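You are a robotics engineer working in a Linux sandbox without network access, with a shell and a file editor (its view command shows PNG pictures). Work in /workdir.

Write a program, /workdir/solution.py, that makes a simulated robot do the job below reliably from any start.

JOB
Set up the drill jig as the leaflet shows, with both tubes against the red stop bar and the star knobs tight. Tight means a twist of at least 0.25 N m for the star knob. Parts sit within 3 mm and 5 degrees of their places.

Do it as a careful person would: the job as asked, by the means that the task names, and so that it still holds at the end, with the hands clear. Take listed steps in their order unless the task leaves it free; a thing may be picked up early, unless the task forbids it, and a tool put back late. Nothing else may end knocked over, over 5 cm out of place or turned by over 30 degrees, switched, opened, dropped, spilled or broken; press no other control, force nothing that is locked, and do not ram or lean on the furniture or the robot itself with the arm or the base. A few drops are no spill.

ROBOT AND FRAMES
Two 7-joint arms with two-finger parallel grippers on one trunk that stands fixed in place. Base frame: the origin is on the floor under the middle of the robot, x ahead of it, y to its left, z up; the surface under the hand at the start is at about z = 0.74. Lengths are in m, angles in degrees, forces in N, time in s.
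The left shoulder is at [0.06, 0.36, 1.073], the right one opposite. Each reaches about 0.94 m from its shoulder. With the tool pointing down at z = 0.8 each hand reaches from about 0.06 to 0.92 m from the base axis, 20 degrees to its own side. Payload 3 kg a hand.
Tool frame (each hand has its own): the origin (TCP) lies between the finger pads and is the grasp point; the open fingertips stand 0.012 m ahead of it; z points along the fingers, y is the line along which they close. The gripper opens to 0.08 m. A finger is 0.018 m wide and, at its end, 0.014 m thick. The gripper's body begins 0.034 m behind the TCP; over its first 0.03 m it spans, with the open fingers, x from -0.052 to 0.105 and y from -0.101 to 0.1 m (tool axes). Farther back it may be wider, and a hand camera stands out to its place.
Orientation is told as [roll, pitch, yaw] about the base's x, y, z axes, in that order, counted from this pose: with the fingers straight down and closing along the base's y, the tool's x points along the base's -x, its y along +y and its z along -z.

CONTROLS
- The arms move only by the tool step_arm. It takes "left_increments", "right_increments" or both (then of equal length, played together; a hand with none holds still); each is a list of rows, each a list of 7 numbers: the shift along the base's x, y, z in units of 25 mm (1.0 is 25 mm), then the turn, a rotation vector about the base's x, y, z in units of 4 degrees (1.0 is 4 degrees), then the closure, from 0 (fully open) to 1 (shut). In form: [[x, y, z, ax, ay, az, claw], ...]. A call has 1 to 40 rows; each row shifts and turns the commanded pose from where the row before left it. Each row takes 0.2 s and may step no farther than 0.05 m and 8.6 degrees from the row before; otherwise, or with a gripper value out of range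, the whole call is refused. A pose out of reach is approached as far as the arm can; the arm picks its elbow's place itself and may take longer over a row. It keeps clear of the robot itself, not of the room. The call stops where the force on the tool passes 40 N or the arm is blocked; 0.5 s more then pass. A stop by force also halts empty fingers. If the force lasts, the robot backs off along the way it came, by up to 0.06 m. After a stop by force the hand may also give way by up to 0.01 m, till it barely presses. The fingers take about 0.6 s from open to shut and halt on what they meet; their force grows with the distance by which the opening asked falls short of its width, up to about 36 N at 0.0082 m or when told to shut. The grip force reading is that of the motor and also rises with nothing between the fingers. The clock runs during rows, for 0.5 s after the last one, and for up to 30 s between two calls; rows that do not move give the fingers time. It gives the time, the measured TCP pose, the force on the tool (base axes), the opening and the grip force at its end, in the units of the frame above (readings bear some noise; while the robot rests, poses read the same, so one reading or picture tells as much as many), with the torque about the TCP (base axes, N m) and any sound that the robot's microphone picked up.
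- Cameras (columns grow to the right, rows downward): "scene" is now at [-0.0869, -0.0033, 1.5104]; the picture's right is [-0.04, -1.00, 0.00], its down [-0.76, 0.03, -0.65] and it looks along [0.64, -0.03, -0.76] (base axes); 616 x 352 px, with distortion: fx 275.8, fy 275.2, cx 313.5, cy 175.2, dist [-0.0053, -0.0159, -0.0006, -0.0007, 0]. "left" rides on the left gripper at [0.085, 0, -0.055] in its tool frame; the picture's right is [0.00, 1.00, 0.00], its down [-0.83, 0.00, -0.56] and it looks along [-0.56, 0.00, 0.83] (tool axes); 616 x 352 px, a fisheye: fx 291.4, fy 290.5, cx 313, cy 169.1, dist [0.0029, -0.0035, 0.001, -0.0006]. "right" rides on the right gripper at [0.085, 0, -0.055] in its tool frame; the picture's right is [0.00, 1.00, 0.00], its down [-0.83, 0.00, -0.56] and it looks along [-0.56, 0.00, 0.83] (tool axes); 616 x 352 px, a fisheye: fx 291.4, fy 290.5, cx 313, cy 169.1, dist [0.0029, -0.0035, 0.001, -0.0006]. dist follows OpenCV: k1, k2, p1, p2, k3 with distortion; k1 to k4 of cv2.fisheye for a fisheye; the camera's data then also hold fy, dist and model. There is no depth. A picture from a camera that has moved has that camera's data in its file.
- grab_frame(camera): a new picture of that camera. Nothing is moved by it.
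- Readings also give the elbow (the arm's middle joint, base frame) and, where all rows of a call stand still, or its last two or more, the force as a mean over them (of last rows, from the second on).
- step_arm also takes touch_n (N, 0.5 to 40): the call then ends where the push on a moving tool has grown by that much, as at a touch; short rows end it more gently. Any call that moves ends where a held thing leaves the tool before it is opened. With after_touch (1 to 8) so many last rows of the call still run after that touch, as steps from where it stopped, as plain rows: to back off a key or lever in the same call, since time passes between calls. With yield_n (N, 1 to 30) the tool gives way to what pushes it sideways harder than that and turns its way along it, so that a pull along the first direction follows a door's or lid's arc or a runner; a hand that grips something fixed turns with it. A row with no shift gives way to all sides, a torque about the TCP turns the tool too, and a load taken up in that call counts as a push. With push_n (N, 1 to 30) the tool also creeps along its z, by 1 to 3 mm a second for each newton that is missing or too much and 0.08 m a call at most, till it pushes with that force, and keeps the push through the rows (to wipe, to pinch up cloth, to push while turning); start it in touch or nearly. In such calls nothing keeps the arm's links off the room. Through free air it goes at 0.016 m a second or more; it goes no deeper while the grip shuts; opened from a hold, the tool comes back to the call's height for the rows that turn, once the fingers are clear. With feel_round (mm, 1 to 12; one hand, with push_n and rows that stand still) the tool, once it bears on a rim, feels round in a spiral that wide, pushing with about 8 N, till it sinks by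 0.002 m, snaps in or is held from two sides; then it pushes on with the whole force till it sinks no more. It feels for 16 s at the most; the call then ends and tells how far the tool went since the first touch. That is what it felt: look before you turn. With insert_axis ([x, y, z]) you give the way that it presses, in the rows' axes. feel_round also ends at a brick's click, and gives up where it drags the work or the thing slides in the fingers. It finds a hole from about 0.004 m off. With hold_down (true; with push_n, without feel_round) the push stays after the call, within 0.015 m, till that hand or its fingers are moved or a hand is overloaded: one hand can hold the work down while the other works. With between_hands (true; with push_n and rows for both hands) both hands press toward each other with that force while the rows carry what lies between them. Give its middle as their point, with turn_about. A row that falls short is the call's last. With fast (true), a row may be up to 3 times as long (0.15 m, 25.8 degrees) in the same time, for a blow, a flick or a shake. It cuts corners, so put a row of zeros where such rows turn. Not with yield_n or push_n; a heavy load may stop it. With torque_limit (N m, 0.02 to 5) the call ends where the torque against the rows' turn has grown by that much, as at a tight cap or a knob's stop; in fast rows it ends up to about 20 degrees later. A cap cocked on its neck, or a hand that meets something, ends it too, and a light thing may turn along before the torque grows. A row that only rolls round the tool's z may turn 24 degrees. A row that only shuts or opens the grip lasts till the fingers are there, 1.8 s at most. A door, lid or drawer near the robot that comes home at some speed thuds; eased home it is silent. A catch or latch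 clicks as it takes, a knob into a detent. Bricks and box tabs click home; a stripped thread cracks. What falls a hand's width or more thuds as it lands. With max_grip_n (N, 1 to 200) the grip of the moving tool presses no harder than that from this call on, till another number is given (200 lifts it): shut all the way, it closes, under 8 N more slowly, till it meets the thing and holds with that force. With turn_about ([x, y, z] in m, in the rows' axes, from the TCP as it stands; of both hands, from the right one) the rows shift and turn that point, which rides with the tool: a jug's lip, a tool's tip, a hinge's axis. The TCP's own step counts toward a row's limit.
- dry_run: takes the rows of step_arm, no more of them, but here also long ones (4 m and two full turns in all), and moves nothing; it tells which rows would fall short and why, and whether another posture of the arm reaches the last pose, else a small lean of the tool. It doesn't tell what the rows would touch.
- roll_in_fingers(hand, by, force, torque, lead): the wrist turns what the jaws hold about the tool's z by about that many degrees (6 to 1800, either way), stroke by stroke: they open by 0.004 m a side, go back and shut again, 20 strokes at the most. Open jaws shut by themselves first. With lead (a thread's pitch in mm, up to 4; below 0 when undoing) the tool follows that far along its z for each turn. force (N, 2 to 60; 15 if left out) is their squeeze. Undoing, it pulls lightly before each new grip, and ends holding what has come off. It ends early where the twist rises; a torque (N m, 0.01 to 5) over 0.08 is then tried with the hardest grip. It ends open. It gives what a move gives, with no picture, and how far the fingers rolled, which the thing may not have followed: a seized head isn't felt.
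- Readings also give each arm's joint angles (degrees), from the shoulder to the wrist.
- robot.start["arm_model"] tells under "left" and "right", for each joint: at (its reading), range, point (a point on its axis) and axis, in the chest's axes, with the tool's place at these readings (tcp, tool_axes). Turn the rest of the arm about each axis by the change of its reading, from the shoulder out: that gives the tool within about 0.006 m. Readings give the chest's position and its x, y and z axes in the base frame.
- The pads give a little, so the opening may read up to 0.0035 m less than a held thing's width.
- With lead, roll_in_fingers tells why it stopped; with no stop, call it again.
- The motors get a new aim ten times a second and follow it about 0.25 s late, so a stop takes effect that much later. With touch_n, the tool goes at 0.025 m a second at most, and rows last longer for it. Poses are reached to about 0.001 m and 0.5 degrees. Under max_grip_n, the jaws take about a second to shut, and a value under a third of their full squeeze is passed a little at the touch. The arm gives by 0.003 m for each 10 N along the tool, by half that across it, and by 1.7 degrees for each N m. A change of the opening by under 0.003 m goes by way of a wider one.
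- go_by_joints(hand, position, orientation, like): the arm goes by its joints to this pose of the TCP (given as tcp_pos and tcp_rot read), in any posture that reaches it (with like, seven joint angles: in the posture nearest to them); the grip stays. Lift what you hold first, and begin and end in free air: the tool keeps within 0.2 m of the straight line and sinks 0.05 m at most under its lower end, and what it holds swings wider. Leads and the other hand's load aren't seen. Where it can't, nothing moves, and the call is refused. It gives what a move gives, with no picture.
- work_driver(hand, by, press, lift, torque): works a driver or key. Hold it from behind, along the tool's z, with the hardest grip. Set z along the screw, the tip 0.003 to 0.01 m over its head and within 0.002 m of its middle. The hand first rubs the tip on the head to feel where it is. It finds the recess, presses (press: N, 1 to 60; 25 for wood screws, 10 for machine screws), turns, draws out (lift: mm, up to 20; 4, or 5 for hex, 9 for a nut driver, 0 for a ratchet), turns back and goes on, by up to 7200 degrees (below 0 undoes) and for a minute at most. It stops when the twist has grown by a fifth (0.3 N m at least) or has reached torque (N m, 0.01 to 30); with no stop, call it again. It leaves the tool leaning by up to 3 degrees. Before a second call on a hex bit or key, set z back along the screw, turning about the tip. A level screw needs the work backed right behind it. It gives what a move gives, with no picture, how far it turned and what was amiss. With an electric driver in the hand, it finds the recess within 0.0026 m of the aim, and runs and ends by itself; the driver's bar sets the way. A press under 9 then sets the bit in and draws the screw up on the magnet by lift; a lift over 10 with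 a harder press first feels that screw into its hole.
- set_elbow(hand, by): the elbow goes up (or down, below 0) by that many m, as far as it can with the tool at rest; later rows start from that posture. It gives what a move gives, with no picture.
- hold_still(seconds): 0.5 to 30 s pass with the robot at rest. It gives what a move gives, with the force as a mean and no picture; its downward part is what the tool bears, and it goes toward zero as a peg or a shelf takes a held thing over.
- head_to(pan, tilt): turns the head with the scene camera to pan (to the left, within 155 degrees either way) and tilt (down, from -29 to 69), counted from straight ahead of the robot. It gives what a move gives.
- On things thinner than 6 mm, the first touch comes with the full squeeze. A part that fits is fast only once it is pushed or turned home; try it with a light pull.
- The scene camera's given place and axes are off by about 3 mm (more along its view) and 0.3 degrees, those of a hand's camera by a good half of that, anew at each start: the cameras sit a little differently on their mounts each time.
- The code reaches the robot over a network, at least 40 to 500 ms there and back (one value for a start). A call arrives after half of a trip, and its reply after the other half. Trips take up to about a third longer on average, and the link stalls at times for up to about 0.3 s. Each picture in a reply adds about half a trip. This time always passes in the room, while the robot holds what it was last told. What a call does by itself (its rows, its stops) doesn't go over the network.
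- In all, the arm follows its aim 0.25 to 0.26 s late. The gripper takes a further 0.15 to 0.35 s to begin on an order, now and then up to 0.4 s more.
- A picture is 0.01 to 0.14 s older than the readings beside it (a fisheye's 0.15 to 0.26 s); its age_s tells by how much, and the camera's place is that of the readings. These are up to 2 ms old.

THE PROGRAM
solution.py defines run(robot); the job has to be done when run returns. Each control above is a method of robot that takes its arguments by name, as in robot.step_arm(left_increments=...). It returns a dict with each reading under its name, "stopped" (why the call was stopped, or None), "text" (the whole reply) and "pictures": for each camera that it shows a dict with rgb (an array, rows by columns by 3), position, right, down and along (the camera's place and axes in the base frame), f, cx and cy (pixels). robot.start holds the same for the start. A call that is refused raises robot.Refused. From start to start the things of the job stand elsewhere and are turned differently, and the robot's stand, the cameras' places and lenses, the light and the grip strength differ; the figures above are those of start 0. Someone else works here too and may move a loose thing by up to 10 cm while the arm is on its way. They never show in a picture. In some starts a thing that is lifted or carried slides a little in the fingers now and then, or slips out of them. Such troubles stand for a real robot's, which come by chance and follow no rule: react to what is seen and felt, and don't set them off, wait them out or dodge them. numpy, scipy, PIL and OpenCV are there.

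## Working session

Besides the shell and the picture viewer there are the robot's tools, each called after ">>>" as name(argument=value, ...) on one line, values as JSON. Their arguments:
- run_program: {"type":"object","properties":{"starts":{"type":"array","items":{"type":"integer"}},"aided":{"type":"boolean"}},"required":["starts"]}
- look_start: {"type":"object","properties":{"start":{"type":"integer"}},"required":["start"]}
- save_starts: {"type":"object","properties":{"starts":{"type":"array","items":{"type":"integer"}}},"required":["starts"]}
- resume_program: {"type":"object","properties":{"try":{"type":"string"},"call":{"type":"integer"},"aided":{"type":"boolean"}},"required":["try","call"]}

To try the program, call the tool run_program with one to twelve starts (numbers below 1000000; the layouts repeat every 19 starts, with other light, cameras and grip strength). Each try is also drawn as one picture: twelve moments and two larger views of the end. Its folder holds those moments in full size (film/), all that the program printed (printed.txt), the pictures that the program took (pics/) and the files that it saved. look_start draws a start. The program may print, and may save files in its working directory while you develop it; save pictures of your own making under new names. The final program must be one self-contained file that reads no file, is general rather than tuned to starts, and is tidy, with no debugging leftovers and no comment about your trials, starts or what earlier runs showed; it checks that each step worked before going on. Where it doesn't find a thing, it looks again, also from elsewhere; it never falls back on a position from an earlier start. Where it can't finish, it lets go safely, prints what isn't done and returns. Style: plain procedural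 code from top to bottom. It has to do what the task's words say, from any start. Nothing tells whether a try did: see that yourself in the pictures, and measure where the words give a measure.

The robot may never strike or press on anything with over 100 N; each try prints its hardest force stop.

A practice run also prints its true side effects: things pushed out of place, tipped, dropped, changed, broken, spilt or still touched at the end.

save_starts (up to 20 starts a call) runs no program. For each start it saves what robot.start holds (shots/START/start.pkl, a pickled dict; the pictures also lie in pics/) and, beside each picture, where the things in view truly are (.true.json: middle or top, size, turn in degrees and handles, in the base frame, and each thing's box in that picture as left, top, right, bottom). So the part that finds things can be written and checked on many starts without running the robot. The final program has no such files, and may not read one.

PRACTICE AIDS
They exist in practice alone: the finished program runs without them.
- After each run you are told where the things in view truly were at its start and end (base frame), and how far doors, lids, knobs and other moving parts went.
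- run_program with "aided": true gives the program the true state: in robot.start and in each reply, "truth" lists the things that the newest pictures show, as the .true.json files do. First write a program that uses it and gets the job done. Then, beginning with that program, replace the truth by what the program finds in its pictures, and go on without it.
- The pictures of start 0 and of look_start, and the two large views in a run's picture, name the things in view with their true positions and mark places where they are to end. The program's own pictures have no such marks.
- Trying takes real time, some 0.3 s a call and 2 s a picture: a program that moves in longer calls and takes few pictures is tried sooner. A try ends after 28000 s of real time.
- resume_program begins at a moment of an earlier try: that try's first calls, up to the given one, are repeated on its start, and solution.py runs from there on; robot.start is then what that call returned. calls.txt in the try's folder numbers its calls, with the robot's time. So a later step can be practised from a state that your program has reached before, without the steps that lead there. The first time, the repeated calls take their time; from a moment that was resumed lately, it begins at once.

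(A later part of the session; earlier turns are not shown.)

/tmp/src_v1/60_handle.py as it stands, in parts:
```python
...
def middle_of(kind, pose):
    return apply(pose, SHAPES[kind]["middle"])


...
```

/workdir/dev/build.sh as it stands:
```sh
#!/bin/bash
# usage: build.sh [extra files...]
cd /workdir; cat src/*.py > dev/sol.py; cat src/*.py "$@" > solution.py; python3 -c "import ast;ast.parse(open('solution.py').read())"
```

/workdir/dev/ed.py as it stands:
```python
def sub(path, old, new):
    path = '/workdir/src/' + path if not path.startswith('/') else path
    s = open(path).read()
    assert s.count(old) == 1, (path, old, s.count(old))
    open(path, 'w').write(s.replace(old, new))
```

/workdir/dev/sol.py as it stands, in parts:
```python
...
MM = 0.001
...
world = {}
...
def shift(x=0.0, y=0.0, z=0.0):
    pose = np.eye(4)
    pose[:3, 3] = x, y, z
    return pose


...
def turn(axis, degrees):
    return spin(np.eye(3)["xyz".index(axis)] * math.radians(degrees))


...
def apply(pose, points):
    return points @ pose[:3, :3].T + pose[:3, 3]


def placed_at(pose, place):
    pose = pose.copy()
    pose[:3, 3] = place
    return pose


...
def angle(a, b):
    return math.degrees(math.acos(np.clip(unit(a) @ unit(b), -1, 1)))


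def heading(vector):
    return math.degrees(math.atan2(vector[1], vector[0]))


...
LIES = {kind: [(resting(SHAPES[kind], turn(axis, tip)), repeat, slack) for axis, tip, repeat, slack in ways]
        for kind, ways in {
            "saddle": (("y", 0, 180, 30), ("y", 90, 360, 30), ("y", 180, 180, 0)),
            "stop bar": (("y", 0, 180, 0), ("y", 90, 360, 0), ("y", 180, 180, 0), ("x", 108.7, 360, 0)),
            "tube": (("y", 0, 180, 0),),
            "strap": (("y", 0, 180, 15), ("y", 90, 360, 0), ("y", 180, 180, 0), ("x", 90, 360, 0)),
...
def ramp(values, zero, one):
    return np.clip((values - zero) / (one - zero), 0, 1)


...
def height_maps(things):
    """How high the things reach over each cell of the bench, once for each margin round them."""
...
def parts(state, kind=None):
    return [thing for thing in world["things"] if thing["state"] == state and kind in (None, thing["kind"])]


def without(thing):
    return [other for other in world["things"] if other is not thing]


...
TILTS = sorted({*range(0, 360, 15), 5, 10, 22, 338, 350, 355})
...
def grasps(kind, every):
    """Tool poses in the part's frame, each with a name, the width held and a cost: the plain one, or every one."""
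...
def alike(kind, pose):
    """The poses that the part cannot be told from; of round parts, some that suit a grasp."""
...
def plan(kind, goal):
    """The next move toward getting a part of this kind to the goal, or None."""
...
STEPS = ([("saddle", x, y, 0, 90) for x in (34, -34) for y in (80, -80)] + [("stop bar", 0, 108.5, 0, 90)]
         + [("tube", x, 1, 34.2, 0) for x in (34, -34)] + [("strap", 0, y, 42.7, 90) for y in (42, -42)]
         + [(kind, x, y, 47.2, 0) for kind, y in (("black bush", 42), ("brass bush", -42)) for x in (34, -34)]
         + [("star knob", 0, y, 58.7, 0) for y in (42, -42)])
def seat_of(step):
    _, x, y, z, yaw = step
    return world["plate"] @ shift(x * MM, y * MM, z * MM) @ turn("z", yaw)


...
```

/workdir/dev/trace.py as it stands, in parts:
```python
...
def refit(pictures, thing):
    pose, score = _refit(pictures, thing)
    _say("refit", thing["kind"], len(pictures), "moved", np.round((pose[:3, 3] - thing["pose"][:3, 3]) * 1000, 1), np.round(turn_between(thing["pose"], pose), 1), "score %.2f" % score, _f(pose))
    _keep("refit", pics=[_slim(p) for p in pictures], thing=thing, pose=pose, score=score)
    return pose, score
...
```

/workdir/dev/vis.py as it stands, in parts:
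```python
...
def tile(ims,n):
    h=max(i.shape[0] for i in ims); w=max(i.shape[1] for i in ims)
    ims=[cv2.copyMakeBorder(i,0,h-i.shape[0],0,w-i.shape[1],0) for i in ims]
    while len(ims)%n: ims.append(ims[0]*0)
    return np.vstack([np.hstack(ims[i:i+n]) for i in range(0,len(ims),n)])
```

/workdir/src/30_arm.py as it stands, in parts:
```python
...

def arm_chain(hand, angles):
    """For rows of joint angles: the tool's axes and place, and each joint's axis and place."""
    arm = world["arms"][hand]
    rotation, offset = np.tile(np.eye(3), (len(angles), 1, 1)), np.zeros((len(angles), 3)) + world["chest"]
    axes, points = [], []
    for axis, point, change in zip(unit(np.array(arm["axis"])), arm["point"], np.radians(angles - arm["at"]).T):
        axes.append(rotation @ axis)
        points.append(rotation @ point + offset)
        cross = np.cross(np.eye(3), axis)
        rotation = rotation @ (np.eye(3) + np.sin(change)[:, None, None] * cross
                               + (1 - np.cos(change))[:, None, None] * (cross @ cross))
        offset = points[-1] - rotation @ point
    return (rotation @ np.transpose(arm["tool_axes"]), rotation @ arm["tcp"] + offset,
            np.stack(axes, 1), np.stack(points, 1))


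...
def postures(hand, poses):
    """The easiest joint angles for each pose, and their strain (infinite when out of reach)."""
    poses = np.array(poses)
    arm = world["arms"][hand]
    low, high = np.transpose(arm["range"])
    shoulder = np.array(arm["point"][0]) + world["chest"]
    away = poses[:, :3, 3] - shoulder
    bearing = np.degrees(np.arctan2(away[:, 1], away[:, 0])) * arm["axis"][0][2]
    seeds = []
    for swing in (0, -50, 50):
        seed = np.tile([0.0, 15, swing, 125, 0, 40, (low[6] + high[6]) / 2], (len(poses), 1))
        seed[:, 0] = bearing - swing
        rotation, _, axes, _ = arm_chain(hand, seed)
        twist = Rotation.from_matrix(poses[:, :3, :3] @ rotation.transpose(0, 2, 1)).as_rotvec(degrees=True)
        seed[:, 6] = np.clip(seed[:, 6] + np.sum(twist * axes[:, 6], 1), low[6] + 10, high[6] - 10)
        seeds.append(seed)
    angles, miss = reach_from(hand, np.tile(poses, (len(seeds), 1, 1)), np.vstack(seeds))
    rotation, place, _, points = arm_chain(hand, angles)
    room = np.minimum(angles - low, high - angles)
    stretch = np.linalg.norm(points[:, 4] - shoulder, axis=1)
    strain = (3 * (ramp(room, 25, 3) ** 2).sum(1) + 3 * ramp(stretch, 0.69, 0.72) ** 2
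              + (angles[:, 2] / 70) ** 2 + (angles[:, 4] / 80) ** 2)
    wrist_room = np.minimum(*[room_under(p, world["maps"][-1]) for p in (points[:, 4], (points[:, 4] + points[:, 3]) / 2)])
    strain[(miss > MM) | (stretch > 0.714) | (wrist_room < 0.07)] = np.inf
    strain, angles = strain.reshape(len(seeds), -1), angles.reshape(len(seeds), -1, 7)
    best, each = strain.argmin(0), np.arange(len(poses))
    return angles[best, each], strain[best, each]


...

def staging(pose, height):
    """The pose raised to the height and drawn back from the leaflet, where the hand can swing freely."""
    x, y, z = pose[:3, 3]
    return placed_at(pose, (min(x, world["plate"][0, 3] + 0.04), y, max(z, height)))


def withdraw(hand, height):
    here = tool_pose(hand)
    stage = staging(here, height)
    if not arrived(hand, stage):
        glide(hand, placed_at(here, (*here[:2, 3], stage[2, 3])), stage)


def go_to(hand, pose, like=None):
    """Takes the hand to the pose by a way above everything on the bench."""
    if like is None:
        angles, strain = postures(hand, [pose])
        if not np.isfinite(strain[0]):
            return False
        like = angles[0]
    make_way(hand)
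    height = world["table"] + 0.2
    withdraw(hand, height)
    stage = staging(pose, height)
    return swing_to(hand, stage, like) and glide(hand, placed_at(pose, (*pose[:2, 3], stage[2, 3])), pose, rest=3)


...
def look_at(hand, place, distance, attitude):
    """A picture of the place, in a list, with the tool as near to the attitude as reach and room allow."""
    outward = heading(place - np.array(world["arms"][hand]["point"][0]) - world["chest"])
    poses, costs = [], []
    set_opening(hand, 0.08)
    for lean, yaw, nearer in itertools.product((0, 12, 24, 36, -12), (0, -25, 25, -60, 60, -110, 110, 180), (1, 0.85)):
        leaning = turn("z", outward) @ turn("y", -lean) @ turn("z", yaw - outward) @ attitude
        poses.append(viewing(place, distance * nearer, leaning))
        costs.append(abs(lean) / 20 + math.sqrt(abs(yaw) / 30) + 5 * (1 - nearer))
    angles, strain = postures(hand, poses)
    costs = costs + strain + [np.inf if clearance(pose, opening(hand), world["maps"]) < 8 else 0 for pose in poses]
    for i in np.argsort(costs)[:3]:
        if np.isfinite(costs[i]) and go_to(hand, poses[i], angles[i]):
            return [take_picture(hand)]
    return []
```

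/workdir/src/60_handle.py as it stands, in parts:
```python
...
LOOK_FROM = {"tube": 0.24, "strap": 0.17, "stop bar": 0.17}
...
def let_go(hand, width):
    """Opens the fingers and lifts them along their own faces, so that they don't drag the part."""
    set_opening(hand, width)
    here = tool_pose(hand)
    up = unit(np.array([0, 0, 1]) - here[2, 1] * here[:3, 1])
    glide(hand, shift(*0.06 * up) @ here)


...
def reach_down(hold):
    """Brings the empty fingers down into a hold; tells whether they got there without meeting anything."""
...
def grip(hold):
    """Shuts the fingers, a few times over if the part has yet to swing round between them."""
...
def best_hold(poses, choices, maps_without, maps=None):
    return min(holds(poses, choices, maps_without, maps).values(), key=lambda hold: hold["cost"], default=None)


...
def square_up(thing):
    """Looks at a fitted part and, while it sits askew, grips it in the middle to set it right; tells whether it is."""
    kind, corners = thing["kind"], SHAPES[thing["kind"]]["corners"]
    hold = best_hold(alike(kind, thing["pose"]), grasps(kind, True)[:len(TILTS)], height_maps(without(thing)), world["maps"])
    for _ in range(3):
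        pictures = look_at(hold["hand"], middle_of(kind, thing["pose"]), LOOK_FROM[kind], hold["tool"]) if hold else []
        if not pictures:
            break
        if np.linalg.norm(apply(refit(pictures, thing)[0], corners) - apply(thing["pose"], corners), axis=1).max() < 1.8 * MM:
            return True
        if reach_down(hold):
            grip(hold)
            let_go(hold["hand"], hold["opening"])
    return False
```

```bash
cd /workdir/dev && head -50 t17.py; echo ------; head -40 t22.py; echo -----; cat resume.py; ls ../runs/026_start79/world_*; ls ../shots | wc -l
```

```text
from data import *
import time,sys
def seat(x,y,z,yaw): return world["plate"]@shift(x*MM,y*MM,z*MM)@turn("z",yaw)
def load_layout(i):
    f=sorted(glob.glob(f'/workdir/runs/01[012]_start{i}/survey.pkl'))[-1]
    world.clear(); world.update(pickle.load(open(f,'rb'))['world'])
    world['things']=pickle.load(open(f'/tmp/things{i}.pkl','rb')); world['failures']=[]
def simulate(tag,before=None):
    line=f'{tag}:'; stuck=[]; t0=time.time(); world['maps']=height_maps(world['things'])
    for th in parts('loose'):
        n=max(i for i,s in enumerate(STEPS) if s[0]==th['kind'])
        built=parts('fixed')+[dict(kind=s[0],pose=seat(*s[1:])) for s in STEPS[:n]]
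        m=height_maps(built)
        if not holds(alike(th['kind'],th['pose']),grasps(th['kind'],False),m,height_maps(built+[th])) and not ways_to_grip(th,built):
            world['maps']=height_maps(world['things']); r=cheapest(ways_aside(th)); line+=f" EARLY {th['kind'][:3]} {bool(r)}"
            if r: th['pose']=r[3]['part']
    for kind,*s in STEPS:
        if before: before(kind)
        for _ in range(6):
            t=time.time(); r=plan(kind,seat(*s))
            if r is None:
                line+=f' {kind}:NONE'; stuck.append((kind,height_maps(world['things'])[0],[th['pose'][:3,3] for th in parts('loose',kind)]))
                if parts('loose',kind): parts('loose',kind)[0].update(pose=seat(*s),state='fitted')
                break
            cost,thing,pick,put,final=r
            tp,tq=angle(pick['tool'][:3,2],(0,0,-1)),angle(put['tool'][:3,2],(0,0,-1))
            if cost>3 or not final:
                line+=f" {thing['kind'][:3]}{pick['hand'][0].upper()}{cost:.0f}/t{tp:.0f},{tq:.0f}/w{pick['width']*1000:.0f},{pick['opening']*1000:.0f}"+('' if final else '>')+(f'[{time.time()-t:.0f}s]' if time.time()-t>5 else '')
            thing['pose']=put['part']
            if final: thing['state']='fitted'; break
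        else: line+=' LOOP'
    print(line,f'({time.time()-t0:.0f}s)',flush=True)
    return stuck
def stuck_image(tag,m0,marks):
    im=cv2.applyColorMap(np.clip((m0-world['table'])*3000,0,255).astype(np.uint8),cv2.COLORMAP_TURBO)
    for p in marks:
        r,c=cells_of(p); cv2.circle(im,(int(c),int(r)),22,(255,255,255),1)
    im=np.ascontiguousarray(im[80:380,90:710][::-1,::-1]); cv2.putText(im,str(tag),(5,20),0,0.6,(255,255,255)); return im
if __name__=='__main__':
    for i in map(int,sys.argv[1:]):
        load_layout(i); simulate(i)
------
"""can each part be righted from each lie, anywhere?"""
from data import *
import sys, time
def f(h): return '%s %s t%.0f z%.0f' % (h['hand'][0], str(h['name']).replace(' ',''), angle(h['tool'][:3,2],(0,0,-1)), h['tool'][2,3]*1000-740)
rng = np.random.default_rng(int(sys.argv[1])); N = int(sys.argv[2]); kinds = sys.argv[3:] or ['saddle','stop bar','strap','black bush','star knob']
files = sorted(glob.glob('/workdir/runs/01[78]_start*/world_00_*.pkl'))
for kind in kinds:
  n = max(i for i, s in enumerate(STEPS) if s[0] == kind)
  for lie in (1, 2):
    for trial in range(N):
        fn = files[rng.integers(len(files))]
        world.clear(); world.update(pickle.load(open(fn, 'rb'))); world['failures'] = []
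        later = [s[0] for s in STEPS[n+1:]]
        world['things'] = parts('fixed') + [dict(kind=s[0], pose=seat_of(s), state='fitted') for s in STEPS[:n]] + [t for t in parts('loose') if t['kind'] in later]
        maps = height_maps(world['things'])
        while True:
            p = world['plate'][:2, 3] + rng.uniform((-0.2, -0.35), (0.12, 0.35))
            pose = shift(*p, world['table']) @ turn('z', rng.uniform(0, 360)) @ LIES[kind][lie][0]
            if room_under(apply(pose, PART_POINTS[kind]), maps[2]).min() > -0.001 and p[0] > 0.28: break
        th = dict(kind=kind, pose=pose, state='loose'); world['things'].append(th)
        line = '%s lie%d %s %s:' % (kind, lie, fn.split('/')[3][4:], np.round((p - world['plate'][:2, 3]) * 1000)); t0 = time.time()
        for _ in range(5):
            r = plan(kind, seat_of(STEPS[n]))
            if r is None: line += ' NONE'; break
            cost, thing, pick, put, last = r
            line += ' [%s%.0f %s > %s]' % ('' if thing is th else thing['kind'], cost, f(pick), f(put).split(') ')[1] + ' up%.0f' % angle(put['part'][:3,2],(0,0,1)))
            thing['pose'] = put['part']
            if last: break
        else: line += ' LOOP'
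        print(line, '%.0fs' % (time.time() - t0), flush=True)
-----
"""resume.py world_NN_callC.pkl [steps] [extra.py ...]: builds a solution.py that goes on from that state"""
import sys, base64, re, subprocess, zlib
import pickle
f = sys.argv[1]; w = pickle.load(open(f, 'rb')); w = w.get('world', w)
n = sum(t['state'] == 'fitted' for t in w['things']); call = int(re.search(r'(\d+)\.pkl', f)[1]); count = int(sys.argv[2]) if len(sys.argv) > 2 else 99
blob = base64.b64encode(zlib.compress(pickle.dumps(w))).decode()
open('/tmp/resume_block.py', 'w').write(f'''

import base64, zlib
def get_ready(robot):
    world.update(pickle.loads(zlib.decompress(base64.b64decode("{blob}"))), robot=robot, reading=robot.start)
    world["maps"] = height_maps(world["things"]); _T["calls"] = {call}
    return True
def fetch_out_early(): pass
_ALL = list(STEPS)
def run(robot):
    get_ready(robot)
    try:
        if missing_parts(): take_stock()
        for step in _ALL[{n}:{n + count}]:
            if not do_step(step): print("Not done", step); break
    except Exception: _say(traceback.format_exc()); raise
    for hand in HANDS: park(hand)
    _say("END")
''')
subprocess.run(['/workdir/dev/build.sh', 'dev/trace.py', *sys.argv[3:], '/tmp/resume_block.py'])
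print('resume at call', call)
../runs/026_start79/world_00_call92.pkl
../runs/026_start79/world_01_call117.pkl
../runs/026_start79/world_02_call140.pkl
../runs/026_start79/world_03_call195.pkl
../runs/026_start79/world_04_call224.pkl
../runs/026_start79/world_05_call249.pkl
../runs/026_start79/world_06_call291.pkl
../runs/026_start79/world_07_call335.pkl
../runs/026_start79/world_08_call383.pkl
../runs/026_start79/world_09_call407.pkl
../runs/026_start79/world_10_call451.pkl
../runs/026_start79/world_11_call484.pkl
../runs/026_start79/world_12_call517.pkl
../runs/026_start79/world_13_call548.pkl
../runs/026_start79/world_14_call642.pkl
19
```

```bash
cd /workdir/dev && cp -r ../src /tmp/src_v3 && python3 - <<'E'
from ed import sub
sub('30_arm.py', '''    stretch = np.linalg.norm(points[:, 4] - shoulder, axis=1)
    strain = (3 * (ramp(room, 25, 3) ** 2).sum(1) + 3 * ramp(stretch, 0.69, 0.72) ** 2
              + (angles[:, 2] / 70) ** 2 + (angles[:, 4] / 80) ** 2)
''', '''    # The wrist has to stay out of a column round the shoulder, or the folded arm can't lift the hand.
    stretch, fold = (np.linalg.norm((points[:, 4] - shoulder)[:, :axes], axis=1) for axes in (3, 2))
    strain = (3 * (ramp(room, 25, 3) ** 2).sum(1) + 3 * ramp(stretch, 0.69, 0.72) ** 2
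              + 3 * ramp(fold, 0.28, 0.23) ** 2 + (angles[:, 2] / 70) ** 2 + (angles[:, 4] / 80) ** 2)
''')
sub('30_arm.py', '''    strain[(miss > MM) | (stretch > 0.714) | (wrist_room < 0.07)] = np.inf
''', '''    strain[(miss > MM) | (stretch > 0.714) | (fold < 0.23) | (np.abs(angles[:, 4]) > 135) | (wrist_room < 0.07)] = np.inf
''')
E
../dev/build.sh dev/trace.py 2>/dev/null || (cd .. && dev/build.sh dev/trace.py)
cat > t40.py <<'E'
"""parts near the shoulder"""
from data import *
import sys, time
def f(h): return '%s %s t%.0f c%.1f q%s' % (h['hand'][0], str(h['name'][0]).replace(' ',''), angle(h['tool'][:3,2],(0,0,-1)), h['cost'], np.round(h['angles'][[2,3,4,5]]).astype(int).tolist())
def load():
    world.clear(); world.update(pickle.load(open('/workdir/runs/026_start79/world_00_call92.pkl', 'rb'))); world['failures'] = []
load()
if len(sys.argv) == 1:
    a = np.tile([0., 15, 0, 125, 0, 40, 0], (8, 1)); a[:, 3] = (174, 171, 168, 165, 160, 155, 150, 140)
    pts = arm_chain('right', a)[3]; print(np.linalg.norm(pts[:, 4] - pts[:, 0], axis=1).round(3))
    sys.exit()
rng = np.random.default_rng(1)
for kind in sys.argv[1:]:
  n = max(i for i, s in enumerate(STEPS) if s[0] == kind)
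  for x, y in ((0.25, -0.36), (0.284, -0.36), (0.3, -0.25), (0.33, -0.4), (0.37, -0.36), (0.26, 0.0)):
        load()
        world['things'] = parts('fixed') + [dict(kind=s[0], pose=seat_of(s), state='fitted') for s in STEPS[:n]]
        pose = shift(x, y, world['table']) @ turn('z', rng.uniform(0, 360)) @ LIES[kind][0][0]
        th = dict(kind=kind, pose=pose, state='loose'); world['things'].append(th)
        line = '%s %s:' % (kind, (x, y)); t0 = time.time()
        for _ in range(5):
            r = plan(kind, seat_of(STEPS[n]))
            if r is None: line += ' NONE'; break
            cost, thing, pick, put, last = r
            line += ' [%.0f %s > %s]' % (cost, f(pick), f(put).split(' q')[0] + ' up%.0f' % angle(put['part'][:3,2],(0,0,1)))
            thing['pose'] = put['part']
            if last: break
        else: line += ' LOOP'
        print(line, '%.0fs' % (time.time() - t0), flush=True)
E
export OMP_NUM_THREADS=1; python3 t40.py; (python3 t40.py "star knob" "black bush" > /tmp/a.txt &  python3 t40.py saddle strap "stop bar" > /tmp/b.txt; wait); cat /tmp/a.txt /tmp/b.txt
```

```text
[0.213 0.23  0.247 0.264 0.292 0.32  0.347 0.4  ]
star knob (0.25, -0.36): [8 r 0 t0 c7.7 q[3, 168, 127, -1] > r 0 t0 c0.0 up0] 5s
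star knob (0.284, -0.36): [6 r 0 t0 c6.0 q[17, 167, 108, -4] > r 0 t0 c0.0 up0] 5s
star knob (0.3, -0.25): [6 l 0 t0 c6.3 q[0, 101, 0, 36] > l 0 t0 c0.0 up0] 5s
star knob (0.33, -0.4): [9 r 0 t30 c1.8 q[0, 157, -3, 40] > r 0 t30 c1.7 up0] [0 r 0 t0 c0.0 q[0, 109, 0, 32] > r 0 t0 c0.0 up0] 12s
star knob (0.37, -0.36): [4 r 0 t0 c4.1 q[7, 166, -44, 2] > r 0 t0 c0.0 up0] 5s
star knob (0.26, 0.0): [0 l 0 t0 c0.1 q[0, 152, 0, 10] > l 0 t0 c0.0 up0] 0s
black bush (0.25, -0.36): [5 r 0 t45 c3.1 q[0, 160, 1, 49] > r 0 t45 c2.4 up0] 9s
black bush (0.284, -0.36): [5 r 0 t0 c4.6 q[-5, 164, -117, -2] > r 0 t0 c0.0 up0] 8s
black bush (0.3, -0.25): [4 r 0 t30 c2.4 q[1, 158, 4, 38] > r 0 t30 c1.9 up0] 9s
black bush (0.33, -0.4): [4 r 0 t30 c2.2 q[0, 156, -2, 39] > r 0 t30 c1.9 up0] 9s
black bush (0.37, -0.36): [4 r 0 t22 c1.9 q[0, 155, -1, 31] > r 0 t22 c1.7 up0] 10s
black bush (0.26, 0.0): [0 l 0 t0 c0.0 q[0, 151, 0, 8] > l 0 t0 c0.0 up0] 0s
saddle (0.25, -0.36): [8 r 1 t45 c4.1 q[0, 160, -2, 49] > r 1 t45 c4.3 up0] 1s
saddle (0.284, -0.36): [6 r 0 t5 c5.0 q[-24, 163, -112, -2] > r 0 t5 c0.8 up0] 1s
saddle (0.3, -0.25): [6 r 0 t5 c4.3 q[7, 161, -106, 6] > r 0 t5 c1.3 up0] 1s
saddle (0.33, -0.4): [5 r 0 t5 c3.7 q[-9, 162, 95, 7] > r 0 t5 c0.8 up0] 1s
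saddle (0.37, -0.36): [4 r 0 t15 c2.3 q[-4, 160, -13, 20] > r 0 t15 c1.7 up0] 1s
saddle (0.26, 0.0): [0 l 0 t0 c0.0 q[0, 151, 0, 7] > l 0 t0 c0.0 up0] 0s
strap (0.25, -0.36): [6 r 0 t45 c3.2 q[-1, 160, -18, 46] > r 0 t45 c2.3 up0] 1s
strap (0.284, -0.36): [6 r 0 t10 c5.4 q[12, 162, 135, 6] > r 0 t10 c1.0 up0] 1s
strap (0.3, -0.25): [9 r 0 t45 c6.0 q[-6, 158, -58, 45] > r 0 t45 c2.8 up0] 1s
strap (0.33, -0.4): [4 r 0 t5 c3.4 q[1, 161, -101, 4] > r 0 t5 c0.8 up0] 1s
strap (0.37, -0.36): NONE 11s
strap (0.26, 0.0): [0 l 0 t0 c0.0 q[0, 151, 0, 7] > l 0 t0 c0.0 up0] 0s
stop bar (0.25, -0.36): [6 r 0 t45 c3.1 q[-1, 162, -17, 50] > r 0 t45 c3.0 up0] 1s
stop bar (0.284, -0.36): [5 r 0 t45 c2.1 q[-1, 155, -8, 54] > r 0 t45 c3.0 up0] 1s
stop bar (0.3, -0.25): [4 r 0 t30 c2.0 q[1, 158, 3, 41] > r 0 t30 c2.5 up0] 1s
stop bar (0.33, -0.4): [6 r 0 t45 c3.2 q[-4, 159, -57, 48] > r 0 t45 c3.0 up0] 1s
stop bar (0.37, -0.36): [4 r 0 t22 c1.8 q[5, 158, 25, 31] > r 0 t22 c2.2 up0] 1s
stop bar (0.26, 0.0): [0 l 0 t0 c0.1 q[0, 152, 0, 11] > l 0 t0 c0.0 up0] 0s
```

```bash
cd /workdir/dev && python3 - <<'E'
from ed import sub
sub('30_arm.py', '''    # The wrist has to stay out of a column round the shoulder, or the folded arm can't lift the hand.
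    stretch, fold = (np.linalg.norm((points[:, 4] - shoulder)[:, :axes], axis=1) for axes in (3, 2))
    strain = (3 * (ramp(room, 25, 3) ** 2).sum(1) + 3 * ramp(stretch, 0.69, 0.72) ** 2
              + 3 * ramp(fold, 0.28, 0.23) ** 2 + (angles[:, 2] / 70) ** 2 + (angles[:, 4] / 80) ** 2)
''', '''    stretch = np.linalg.norm(points[:, 4] - shoulder, axis=1)
    # With the wrist in a column round the shoulder, the arm is folded too tightly to lift the hand.
    fold, cramp = (np.linalg.norm((p - shoulder)[:, :2], axis=1) for p in (points[:, 4], place - 0.2 * rotation[..., 2]))
    strain = (3 * (ramp(room, 25, 3) ** 2).sum(1) + 3 * ramp(stretch, 0.69, 0.72) ** 2 + 12 * ramp(cramp, 0.35, 0.28)
              + (angles[:, 2] / 70) ** 2 + (angles[:, 4] / 80) ** 2)
''')
sub('30_arm.py', '''    shoulder = np.array(arm["point"][0]) + world["chest"]
''', '''    shoulder = shoulder_of(hand)
''')
sub('30_arm.py', '''def arm_chain(hand, angles):''', '''def shoulder_of(hand):
    return world["chest"] + world["arms"][hand]["point"][0]


def arm_chain(hand, angles):''')
sub('30_arm.py', '''heading(place - np.array(world["arms"][hand]["point"][0]) - world["chest"])''', '''heading(place - shoulder_of(hand))''')
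sub('30_arm.py', '''def staging(pose, height):
    """The pose raised to the height and drawn back from the leaflet, where the hand can swing freely."""
    x, y, z = pose[:3, 3]
    return placed_at(pose, (min(x, world["plate"][0, 3] + 0.04), y, max(z, height)))
''', '''def staging(hand, pose, height):
    """The pose raised to the height and kept off the shoulder and the leaflet, where the hand can swing freely."""
    (x, y, z), shoulder = pose[:3, 3], shoulder_of(hand)
    nearest = shoulder[0] + math.sqrt(max(0.38 ** 2 - (y - shoulder[1]) ** 2, 0))
    return placed_at(pose, (np.clip(x, nearest, world["plate"][0, 3] + 0.04), y, max(z, height)))
''')
sub('30_arm.py', 'stage = staging(here, height)', 'stage = staging(hand, here, height)')
sub('30_arm.py', 'stage = staging(pose, height)', 'stage = staging(hand, pose, height)')
sub('60_handle.py', '''    hold = best_hold(alike(kind, thing["pose"]), grasps(kind, True)[:len(TILTS)], height_maps(without(thing)), world["maps"])
    for _ in range(3):
        pictures = look_at(hold["hand"], middle_of(kind, thing["pose"]), LOOK_FROM[kind], hold["tool"]) if hold else []
        if not pictures:
            break
        if np.linalg.norm(apply(refit(pictures, thing)[0], corners) - apply(thing["pose"], corners), axis=1).max() < 1.8 * MM:
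            return True
        if reach_down(hold):
            grip(hold)
            let_go(hold["hand"], hold["opening"])
    return False
''', '''    poses, choices = alike(kind, thing["pose"]), grasps(kind, True)[:len(TILTS)]
    hold = best_hold(poses, choices, height_maps(without(thing)), world["maps"])
    view = hold or best_hold([shift(z=0.1) @ pose for pose in poses], choices, world["maps"])
    for _ in range(3):
        pictures = view and look_at(view["hand"], middle_of(kind, thing["pose"]), LOOK_FROM[kind], view["tool"])
        stray = apply(refit(pictures, thing)[0], corners) - apply(thing["pose"], corners) if pictures else np.inf
        if np.abs(stray).max() < 1.8 * MM:
            return True
        if not (pictures and hold and reach_down(hold)):
            break
        grip(hold)
        let_go(hold["hand"], hold["opening"])
    return False
''')
E
cd .. && dev/build.sh dev/trace.py; cd dev;  export OMP_NUM_THREADS=1; (python3 t40.py "star knob" "black bush" > /tmp/a.txt &  python3 t40.py saddle strap "stop bar" > /tmp/b.txt; wait); cat /tmp/a.txt /tmp/b.txt
```

```text
star knob (0.25, -0.36): [17 r 0 t0 c16.7 q[3, 168, 127, -1] > r 0 t0 c0.0 up0] 13s
star knob (0.284, -0.36): [14 r 0 t45 c2.0 q[0, 154, 2, 54] > r 0 t45 c6.5 up0] [0 r 0 t0 c0.0 q[0, 109, 0, 32] > r 0 t0 c0.0 up0] 14s
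star knob (0.3, -0.25): [6 l 0 t0 c6.3 q[0, 101, 0, 36] > l 0 t0 c0.0 up0] 5s
star knob (0.33, -0.4): [9 r 0 t30 c1.8 q[0, 157, -3, 40] > r 0 t30 c1.7 up0] [0 r 0 t0 c0.0 q[0, 109, 0, 32] > r 0 t0 c0.0 up0] 13s
star knob (0.37, -0.36): [9 r 0 t0 c9.0 q[7, 166, -44, 2] > r 0 t0 c0.0 up0] 7s
star knob (0.26, 0.0): [0 l 0 t0 c0.1 q[0, 152, 0, 10] > l 0 t0 c0.0 up0] 0s
black bush (0.25, -0.36): [8 r 0 t45 c5.7 q[0, 160, 1, 49] > r 0 t45 c2.4 up0] 6s
black bush (0.284, -0.36): [5 r 0 t45 c2.5 q[0, 153, 2, 52] > r 0 t45 c2.4 up0] 9s
black bush (0.3, -0.25): [4 r 0 t30 c2.4 q[1, 158, 4, 38] > r 0 t30 c1.9 up0] 10s
black bush (0.33, -0.4): [4 r 0 t30 c2.2 q[0, 156, -2, 39] > r 0 t30 c1.9 up0] 9s
black bush (0.37, -0.36): [4 r 0 t22 c1.9 q[0, 155, -1, 31] > r 0 t22 c1.7 up0] 13s
black bush (0.26, 0.0): [0 l 0 t0 c0.0 q[0, 151, 0, 8] > l 0 t0 c0.0 up0] 0s
saddle (0.25, -0.36): [11 r 1 t45 c6.7 q[0, 160, -2, 49] > r 1 t45 c4.3 up0] 9s
saddle (0.284, -0.36): [8 r 1 t45 c3.5 q[1, 154, 11, 52] > r 1 t45 c4.3 up0] 1s
saddle (0.3, -0.25): [7 r 1 t30 c3.6 q[-2, 159, -18, 37] > r 1 t30 c3.4 up0] 1s
saddle (0.33, -0.4): [7 r 1 t30 c3.3 q[1, 156, 6, 39] > r 1 t30 c3.4 up0] 1s
saddle (0.37, -0.36): [4 r 0 t15 c2.3 q[-4, 160, -13, 20] > r 0 t15 c1.7 up0] 1s
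saddle (0.26, 0.0): [0 l 0 t0 c0.0 q[0, 151, 0, 7] > l 0 t0 c0.0 up0] 0s
strap (0.25, -0.36): [10 r 0 t45 c7.4 q[-1, 160, -18, 46] > r 0 t45 c2.3 up0] 1s
strap (0.284, -0.36): [9 r 0 t45 c6.2 q[-3, 157, -37, 47] > r 0 t45 c2.8 up0] 1s
strap (0.3, -0.25): [10 l 0 t0 c8.3 q[0, 106, 0, 31] > l 0 t0 c1.5 up0] 1s
strap (0.33, -0.4): [6 r 0 t45 c3.4 q[5, 155, 49, 47] > r 0 t45 c2.3 up0] 1s
strap (0.37, -0.36): NONE 10s
strap (0.26, 0.0): [0 l 0 t0 c0.0 q[0, 151, 0, 7] > l 0 t0 c0.0 up0] 0s
stop bar (0.25, -0.36): [10 r 0 t45 c7.3 q[-1, 162, -17, 50] > r 0 t45 c3.0 up0] 12s
stop bar (0.284, -0.36): [5 r 0 t45 c2.1 q[-1, 155, -8, 54] > r 0 t45 c3.0 up0] 1s
stop bar (0.3, -0.25): [4 r 0 t30 c2.0 q[1, 158, 3, 41] > r 0 t30 c2.5 up0] 1s
stop bar (0.33, -0.4): [10 r 0 t45 c7.2 q[-4, 159, -57, 48] > r 0 t45 c3.0 up0] 14s
stop bar (0.37, -0.36): [4 r 0 t22 c1.8 q[5, 158, 25, 31] > r 0 t22 c2.2 up0] 1s
stop bar (0.26, 0.0): [0 l 0 t0 c0.1 q[0, 152, 0, 11] > l 0 t0 c0.0 up0] 0s
```

```bash
cd /workdir && dev/build.sh dev/trace.py
```

```text
(no output)
```

>>> run_program(starts=[98,82,83,84,85,86], aided=true)

```text
start 98: the program ran to its end; ended at 2226 s after 819 calls; force stops 0; side effects: none; picture: runs/027_start98/film.png
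truly, at the start (base frame, m): tube saddle middle [0.34, 0.2, 0.755], turned -180.0 degrees; tube saddle middle [0.449, 0.465, 0.755], turned 62.0 degrees; tube saddle middle [0.276, 0.353, 0.755], turned 37.0 degrees; tube saddle middle [0.438, 0.259, 0.755], turned 46.0 degrees; stop bar middle [0.617, 0.186, 0.762], turned -161.0 degrees; undrilled tube middle [0.49, -0.25, 0.77], turned -90.0 degrees; undrilled tube middle [0.55, -0.25, 0.77], turned -90.0 degrees; clamp strap middle [0.357, 0.377, 0.748], turned 168.0 degrees; drill bush middle [0.616, 0.038, 0.751], turned -170.0 degrees; drill bush middle [0.316, -0.021, 0.751], turned -114.0 degrees; clamp strap middle [0.57, 0.391, 0.748], turned 177.0 degrees; drill bush middle [0.365, 0.069, 0.751], turned 112.0 degrees; drill bush middle [0.294, 0.048, 0.751], turned -5.0 degrees; star knob middle [0.304, -0.253, 0.758], turned 9.0 degrees; star knob middle [0.284, -0.36, 0.758], turned -10.0 degrees; supply carton middle [0.825, -0.41, 0.79], turned -94.0 degrees
truly, at the end (base frame, m): tube saddle middle [0.436, 0.13, 0.771], turned -90.0 degrees; tube saddle middle [0.504, -0.03, 0.771], turned 90.0 degrees; tube saddle middle [0.436, -0.03, 0.771], turned -90.0 degrees; tube saddle middle [0.504, 0.13, 0.771], turned -90.0 degrees; stop bar middle [0.47, 0.159, 0.779], turned 90.0 degrees; undrilled tube middle [0.436, 0.051, 0.79], turned -90.0 degrees; undrilled tube middle [0.504, 0.051, 0.79], turned -90.0 degrees; clamp strap middle [0.47, 0.009, 0.807], turned 90.0 degrees; drill bush middle [0.435, 0.093, 0.815], turned -36.0 degrees; drill bush middle [0.503, 0.093, 0.815], turned 141.0 degrees; clamp strap middle [0.469, 0.093, 0.807], turned -90.0 degrees; drill bush middle [0.504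, 0.008, 0.815], turned -102.0 degrees; drill bush middle [0.436, 0.009, 0.815], turned 114.0 degrees; star knob middle [0.47, 0.092, 0.833], turned 55.0 degrees; star knob middle [0.47, 0.008, 0.833], turned -22.0 degrees

start 82: the program ran to its end; ended at 1973 s after 830 calls; force stops 0; side effects: none; picture: runs/027_start82/film.png
truly, at the start (base frame, m): tube saddle middle [0.48, 0.487, 0.755], turned -105.0 degrees; tube saddle middle [0.562, 0.46, 0.755], turned 144.0 degrees; tube saddle middle [0.54, 0.577, 0.755], turned -74.0 degrees; tube saddle middle [0.577, 0.346, 0.755], turned -98.0 degrees; stop bar middle [0.727, 0.324, 0.762], turned 90.0 degrees; undrilled tube middle [0.69, -0.15, 0.77], turned -90.0 degrees; undrilled tube middle [0.75, -0.15, 0.77], turned -90.0 degrees; clamp strap middle [0.65, 0.553, 0.748], turned -117.0 degrees; drill bush middle [0.575, 0.224, 0.751], turned 123.0 degrees; drill bush middle [0.567, -0.026, 0.749], turned 34.0 degrees; clamp strap middle [0.766, 0.399, 0.748], turned 133.0 degrees; drill bush middle [0.579, 0.09, 0.751], turned 98.0 degrees; drill bush middle [0.457, 0.058, 0.751], turned -35.0 degrees; star knob middle [0.512, 0.01, 0.758], turned 16.0 degrees; star knob middle [0.475, -0.14, 0.758], turned -62.0 degrees
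truly, at the end (base frame, m): tube saddle middle [0.636, 0.23, 0.771], turned 90.0 degrees; tube saddle middle [0.636, 0.07, 0.771], turned -90.0 degrees; tube saddle middle [0.704, 0.23, 0.771], turned -90.0 degrees; tube saddle middle [0.704, 0.07, 0.771], turned -90.0 degrees; stop bar middle [0.67, 0.259, 0.779], turned -90.0 degrees; undrilled tube middle [0.704, 0.151, 0.79], turned -90.0 degrees; undrilled tube middle [0.636, 0.151, 0.79], turned -90.0 degrees; clamp strap middle [0.67, 0.192, 0.806], turned -90.0 degrees; drill bush middle [0.704, 0.192, 0.815], turned -73.0 degrees; drill bush middle [0.636, 0.192, 0.815], turned -127.0 degrees; clamp strap middle [0.67, 0.108, 0.806], turned -90.0 degrees; drill bush middle [0.636, 0.109, 0.815], turned -52.0 degrees; drill bush middle [0.703, 0.108, 0.815], turned 114.0 degrees; star knob middle [0.67, 0.108, 0.833], turned -6.0 degrees; star knob middle [0.67, 0.192, 0.833], turned -122.0 degrees

start 83: the program ran to its end; ended at 2366 s after 901 calls; force stops 0; side effects: none; picture: runs/027_start83/film.png
truly, at the start (base frame, m): tube saddle middle [0.429, 0.266, 0.755], turned -30.0 degrees; tube saddle middle [0.695, 0.113, 0.755], turned -156.0 degrees; tube saddle middle [0.576, 0.339, 0.755], turned 24.0 degrees; tube saddle middle [0.462, 0.431, 0.755], turned -47.0 degrees; stop bar middle [0.657, 0.295, 0.762], turned 170.0 degrees; undrilled tube middle [0.59, -0.25, 0.77], turned -90.0 degrees; undrilled tube middle [0.744, -0.278, 0.755], turned -13.0 degrees; clamp strap middle [0.479, 0.537, 0.748], turned -48.0 degrees; drill bush middle [0.367, -0.156, 0.751], turned 78.0 degrees; drill bush middle [0.434, 0.015, 0.751], turned 21.0 degrees; clamp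 strap middle [0.399, 0.1, 0.748], turned -125.0 degrees; drill bush middle [0.435, -0.053, 0.751], turned -30.0 degrees; drill bush middle [0.51, -0.395, 0.751], turned 110.0 degrees; star knob middle [0.449, -0.2, 0.763], turned -90.0 degrees; star knob middle [0.463, -0.316, 0.763], turned -58.0 degrees; leaflet middle [0.881, 0.086, 0.873], turned -86.0 degrees
truly, at the end (base frame, m): tube saddle middle [0.536, -0.03, 0.771], turned 90.0 degrees; tube saddle middle [0.604, 0.13, 0.771], turned -90.0 degrees; tube saddle middle [0.604, -0.03, 0.771], turned 90.0 degrees; tube saddle middle [0.536, 0.13, 0.771], turned -90.0 degrees; stop bar middle [0.57, 0.16, 0.779], turned -90.0 degrees; undrilled tube middle [0.536, 0.052, 0.79], turned -90.0 degrees; undrilled tube middle [0.604, 0.051, 0.79], turned 90.0 degrees; clamp strap middle [0.571, 0.008, 0.806], turned 91.0 degrees; drill bush middle [0.604, 0.093, 0.815], turned -12.0 degrees; drill bush middle [0.536, 0.093, 0.815], turned -146.0 degrees; clamp strap middle [0.571, 0.093, 0.806], turned 90.0 degrees; drill bush middle [0.537, 0.008, 0.815], turned 159.0 degrees; drill bush middle [0.604, 0.009, 0.815], turned 36.0 degrees; star knob middle [0.57, 0.008, 0.833], turned 0.0 degrees; star knob middle [0.57, 0.092, 0.833], turned 86.0 degrees

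start 84: the program ran to its end; ended at 1882 s after 659 calls; force stops 0; side effects: none; picture: runs/027_start84/film.png
truly, at the start (base frame, m): tube saddle middle [0.28, 0.138, 0.755], turned -106.0 degrees; tube saddle middle [0.392, 0.43, 0.755], turned 51.0 degrees; tube saddle middle [0.299, 0.518, 0.755], turned -23.0 degrees; tube saddle middle [0.269, 0.25, 0.755], turned 156.0 degrees; stop bar middle [0.453, 0.237, 0.762], turned -96.0 degrees; undrilled tube middle [0.398, -0.254, 0.766], turned -89.0 degrees; undrilled tube middle [0.55, -0.25, 0.77], turned -90.0 degrees; clamp strap middle [0.392, 0.336, 0.748], turned -30.0 degrees; drill bush middle [0.36, -0.011, 0.751], turned 87.0 degrees; drill bush middle [0.654, -0.234, 0.751], turned 172.0 degrees; clamp strap middle [0.615, 0.12, 0.748], turned 171.0 degrees; drill bush middle [0.335, 0.06, 0.751], turned 54.0 degrees; drill bush middle [0.61, -0.008, 0.751], turned 94.0 degrees; star knob middle [0.305, -0.107, 0.758], turned 5.0 degrees; star knob middle [0.274, -0.22, 0.758], turned -127.0 degrees; leaflet middle [0.782, 0.068, 0.873], turned -84.0 degrees
truly, at the end (base frame, m): tube saddle middle [0.504, 0.13, 0.771], turned 90.0 degrees; tube saddle middle [0.436, 0.13, 0.771], turned -90.0 degrees; tube saddle middle [0.504, -0.03, 0.771], turned -90.0 degrees; tube saddle middle [0.436, -0.03, 0.771], turned -90.0 degrees; stop bar middle [0.47, 0.159, 0.779], turned -90.0 degrees; undrilled tube middle [0.436, 0.051, 0.79], turned -90.0 degrees; undrilled tube middle [0.504, 0.051, 0.79], turned -90.0 degrees; clamp strap middle [0.47, 0.092, 0.806], turned -90.0 degrees; drill bush middle [0.437, 0.092, 0.815], turned -137.0 degrees; drill bush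 middle [0.504, 0.091, 0.815], turned -23.0 degrees; clamp strap middle [0.471, 0.008, 0.806], turned -90.0 degrees; drill bush middle [0.505, 0.008, 0.815], turned 130.0 degrees; drill bush middle [0.437, 0.008, 0.815], turned 35.0 degrees; star knob middle [0.47, 0.092, 0.833], turned 102.0 degrees; star knob middle [0.47, 0.008, 0.833], turned -141.0 degrees

start 85: the program ran to its end; ended at 1566 s after 595 calls; force stops 0; side effects: none; picture: runs/027_start85/film.png
truly, at the start (base frame, m): tube saddle middle [0.534, 0.278, 0.755], turned 20.0 degrees; tube saddle middle [0.493, 0.358, 0.755], turned 45.0 degrees; tube saddle middle [0.456, 0.234, 0.755], turned -7.0 degrees; tube saddle middle [0.612, 0.401, 0.755], turned 40.0 degrees; stop bar middle [0.743, 0.431, 0.762], turned -58.0 degrees; undrilled tube middle [0.69, -0.2, 0.77], turned -90.0 degrees; undrilled tube middle [0.837, -0.239, 0.752], turned -94.0 degrees; clamp strap middle [0.515, 0.559, 0.748], turned -102.0 degrees; drill bush middle [0.471, -0.046, 0.751], turned 164.0 degrees; drill bush middle [0.738, -0.089, 0.751], turned 170.0 degrees; clamp strap middle [0.615, 0.303, 0.748], turned 147.0 degrees; drill bush middle [0.611, -0.321, 0.751], turned 26.0 degrees; drill bush middle [0.458, -0.174, 0.751], turned 52.0 degrees; star knob middle [0.536, -0.131, 0.763], turned 15.0 degrees; star knob middle [0.546, -0.209, 0.763], turned -152.0 degrees; leaflet middle [0.904, 0.098, 0.873], turned -92.0 degrees
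truly, at the end (base frame, m): tube saddle middle [0.636, 0.181, 0.771], turned -90.0 degrees; tube saddle middle [0.636, 0.02, 0.771], turned 90.0 degrees; tube saddle middle [0.704, 0.181, 0.771], turned 90.0 degrees; tube saddle middle [0.704, 0.021, 0.771], turned 90.0 degrees; stop bar middle [0.67, 0.209, 0.779], turned -90.0 degrees; undrilled tube middle [0.636, 0.101, 0.79], turned -90.0 degrees; undrilled tube middle [0.704, 0.101, 0.79], turned -90.0 degrees; clamp strap middle [0.669, 0.143, 0.806], turned -91.0 degrees; drill bush middle [0.703, 0.142, 0.815], turned 158.0 degrees; drill bush middle [0.635, 0.144, 0.815], turned -41.0 degrees; clamp strap middle [0.67, 0.058, 0.806], turned 90.0 degrees; drill bush middle [0.636, 0.058, 0.815], turned 57.0 degrees; drill bush middle [0.704, 0.059, 0.815], turned 50.0 degrees; star knob middle [0.67, 0.142, 0.833], turned 125.0 degrees; star knob middle [0.67, 0.058, 0.833], turned -118.0 degrees

start 86: the program ran to its end; ended at 1724 s after 679 calls; force stops 0; side effects: none; picture: runs/027_start86/film.png
truly, at the start (base frame, m): tube saddle middle [0.708, 0.383, 0.755], turned 160.0 degrees; tube saddle middle [0.43, 0.024, 0.755], turned 99.0 degrees; tube saddle middle [0.485, 0.321, 0.755], turned -179.0 degrees; tube saddle middle [0.431, 0.121, 0.755], turned -81.0 degrees; stop bar middle [0.636, 0.202, 0.762], turned -91.0 degrees; undrilled tube middle [0.59, -0.3, 0.77], turned -90.0 degrees; undrilled tube middle [0.65, -0.3, 0.77], turned -90.0 degrees; clamp strap middle [0.697, 0.113, 0.748], turned 42.0 degrees; drill bush middle [0.463, -0.209, 0.756], turned 93.0 degrees; drill bush middle [0.362, -0.321, 0.751], turned -5.0 degrees; clamp strap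 middle [0.492, 0.203, 0.748], turned -119.0 degrees; drill bush middle [0.392, -0.125, 0.751], turned -41.0 degrees; drill bush middle [0.446, -0.104, 0.751], turned 5.0 degrees; star knob middle [0.387, -0.197, 0.758], turned -169.0 degrees; star knob middle [0.392, -0.392, 0.758], turned -116.0 degrees; leaflet middle [0.875, -0.084, 0.873], turned -94.0 degrees
truly, at the end (base frame, m): tube saddle middle [0.536, -0.08, 0.771], turned 90.0 degrees; tube saddle middle [0.536, 0.08, 0.771], turned -90.0 degrees; tube saddle middle [0.604, -0.079, 0.771], turned -90.0 degrees; tube saddle middle [0.604, 0.08, 0.771], turned 90.0 degrees; stop bar middle [0.57, 0.109, 0.779], turned -90.0 degrees; undrilled tube middle [0.536, 0.001, 0.79], turned -90.0 degrees; undrilled tube middle [0.604, 0.001, 0.79], turned -90.0 degrees; clamp strap middle [0.569, -0.042, 0.806], turned 91.0 degrees; drill bush middle [0.603, 0.043, 0.815], turned -128.0 degrees; drill bush middle [0.535, 0.043, 0.815], turned 41.0 degrees; clamp strap middle [0.569, 0.043, 0.806], turned -90.0 degrees; drill bush middle [0.535, -0.042, 0.815], turned 9.0 degrees; drill bush middle [0.603, -0.041, 0.815], turned -173.0 degrees; star knob middle [0.57, 0.042, 0.833], turned 175.0 degrees; star knob middle [0.57, -0.042, 0.833], turned 150.0 degrees
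```

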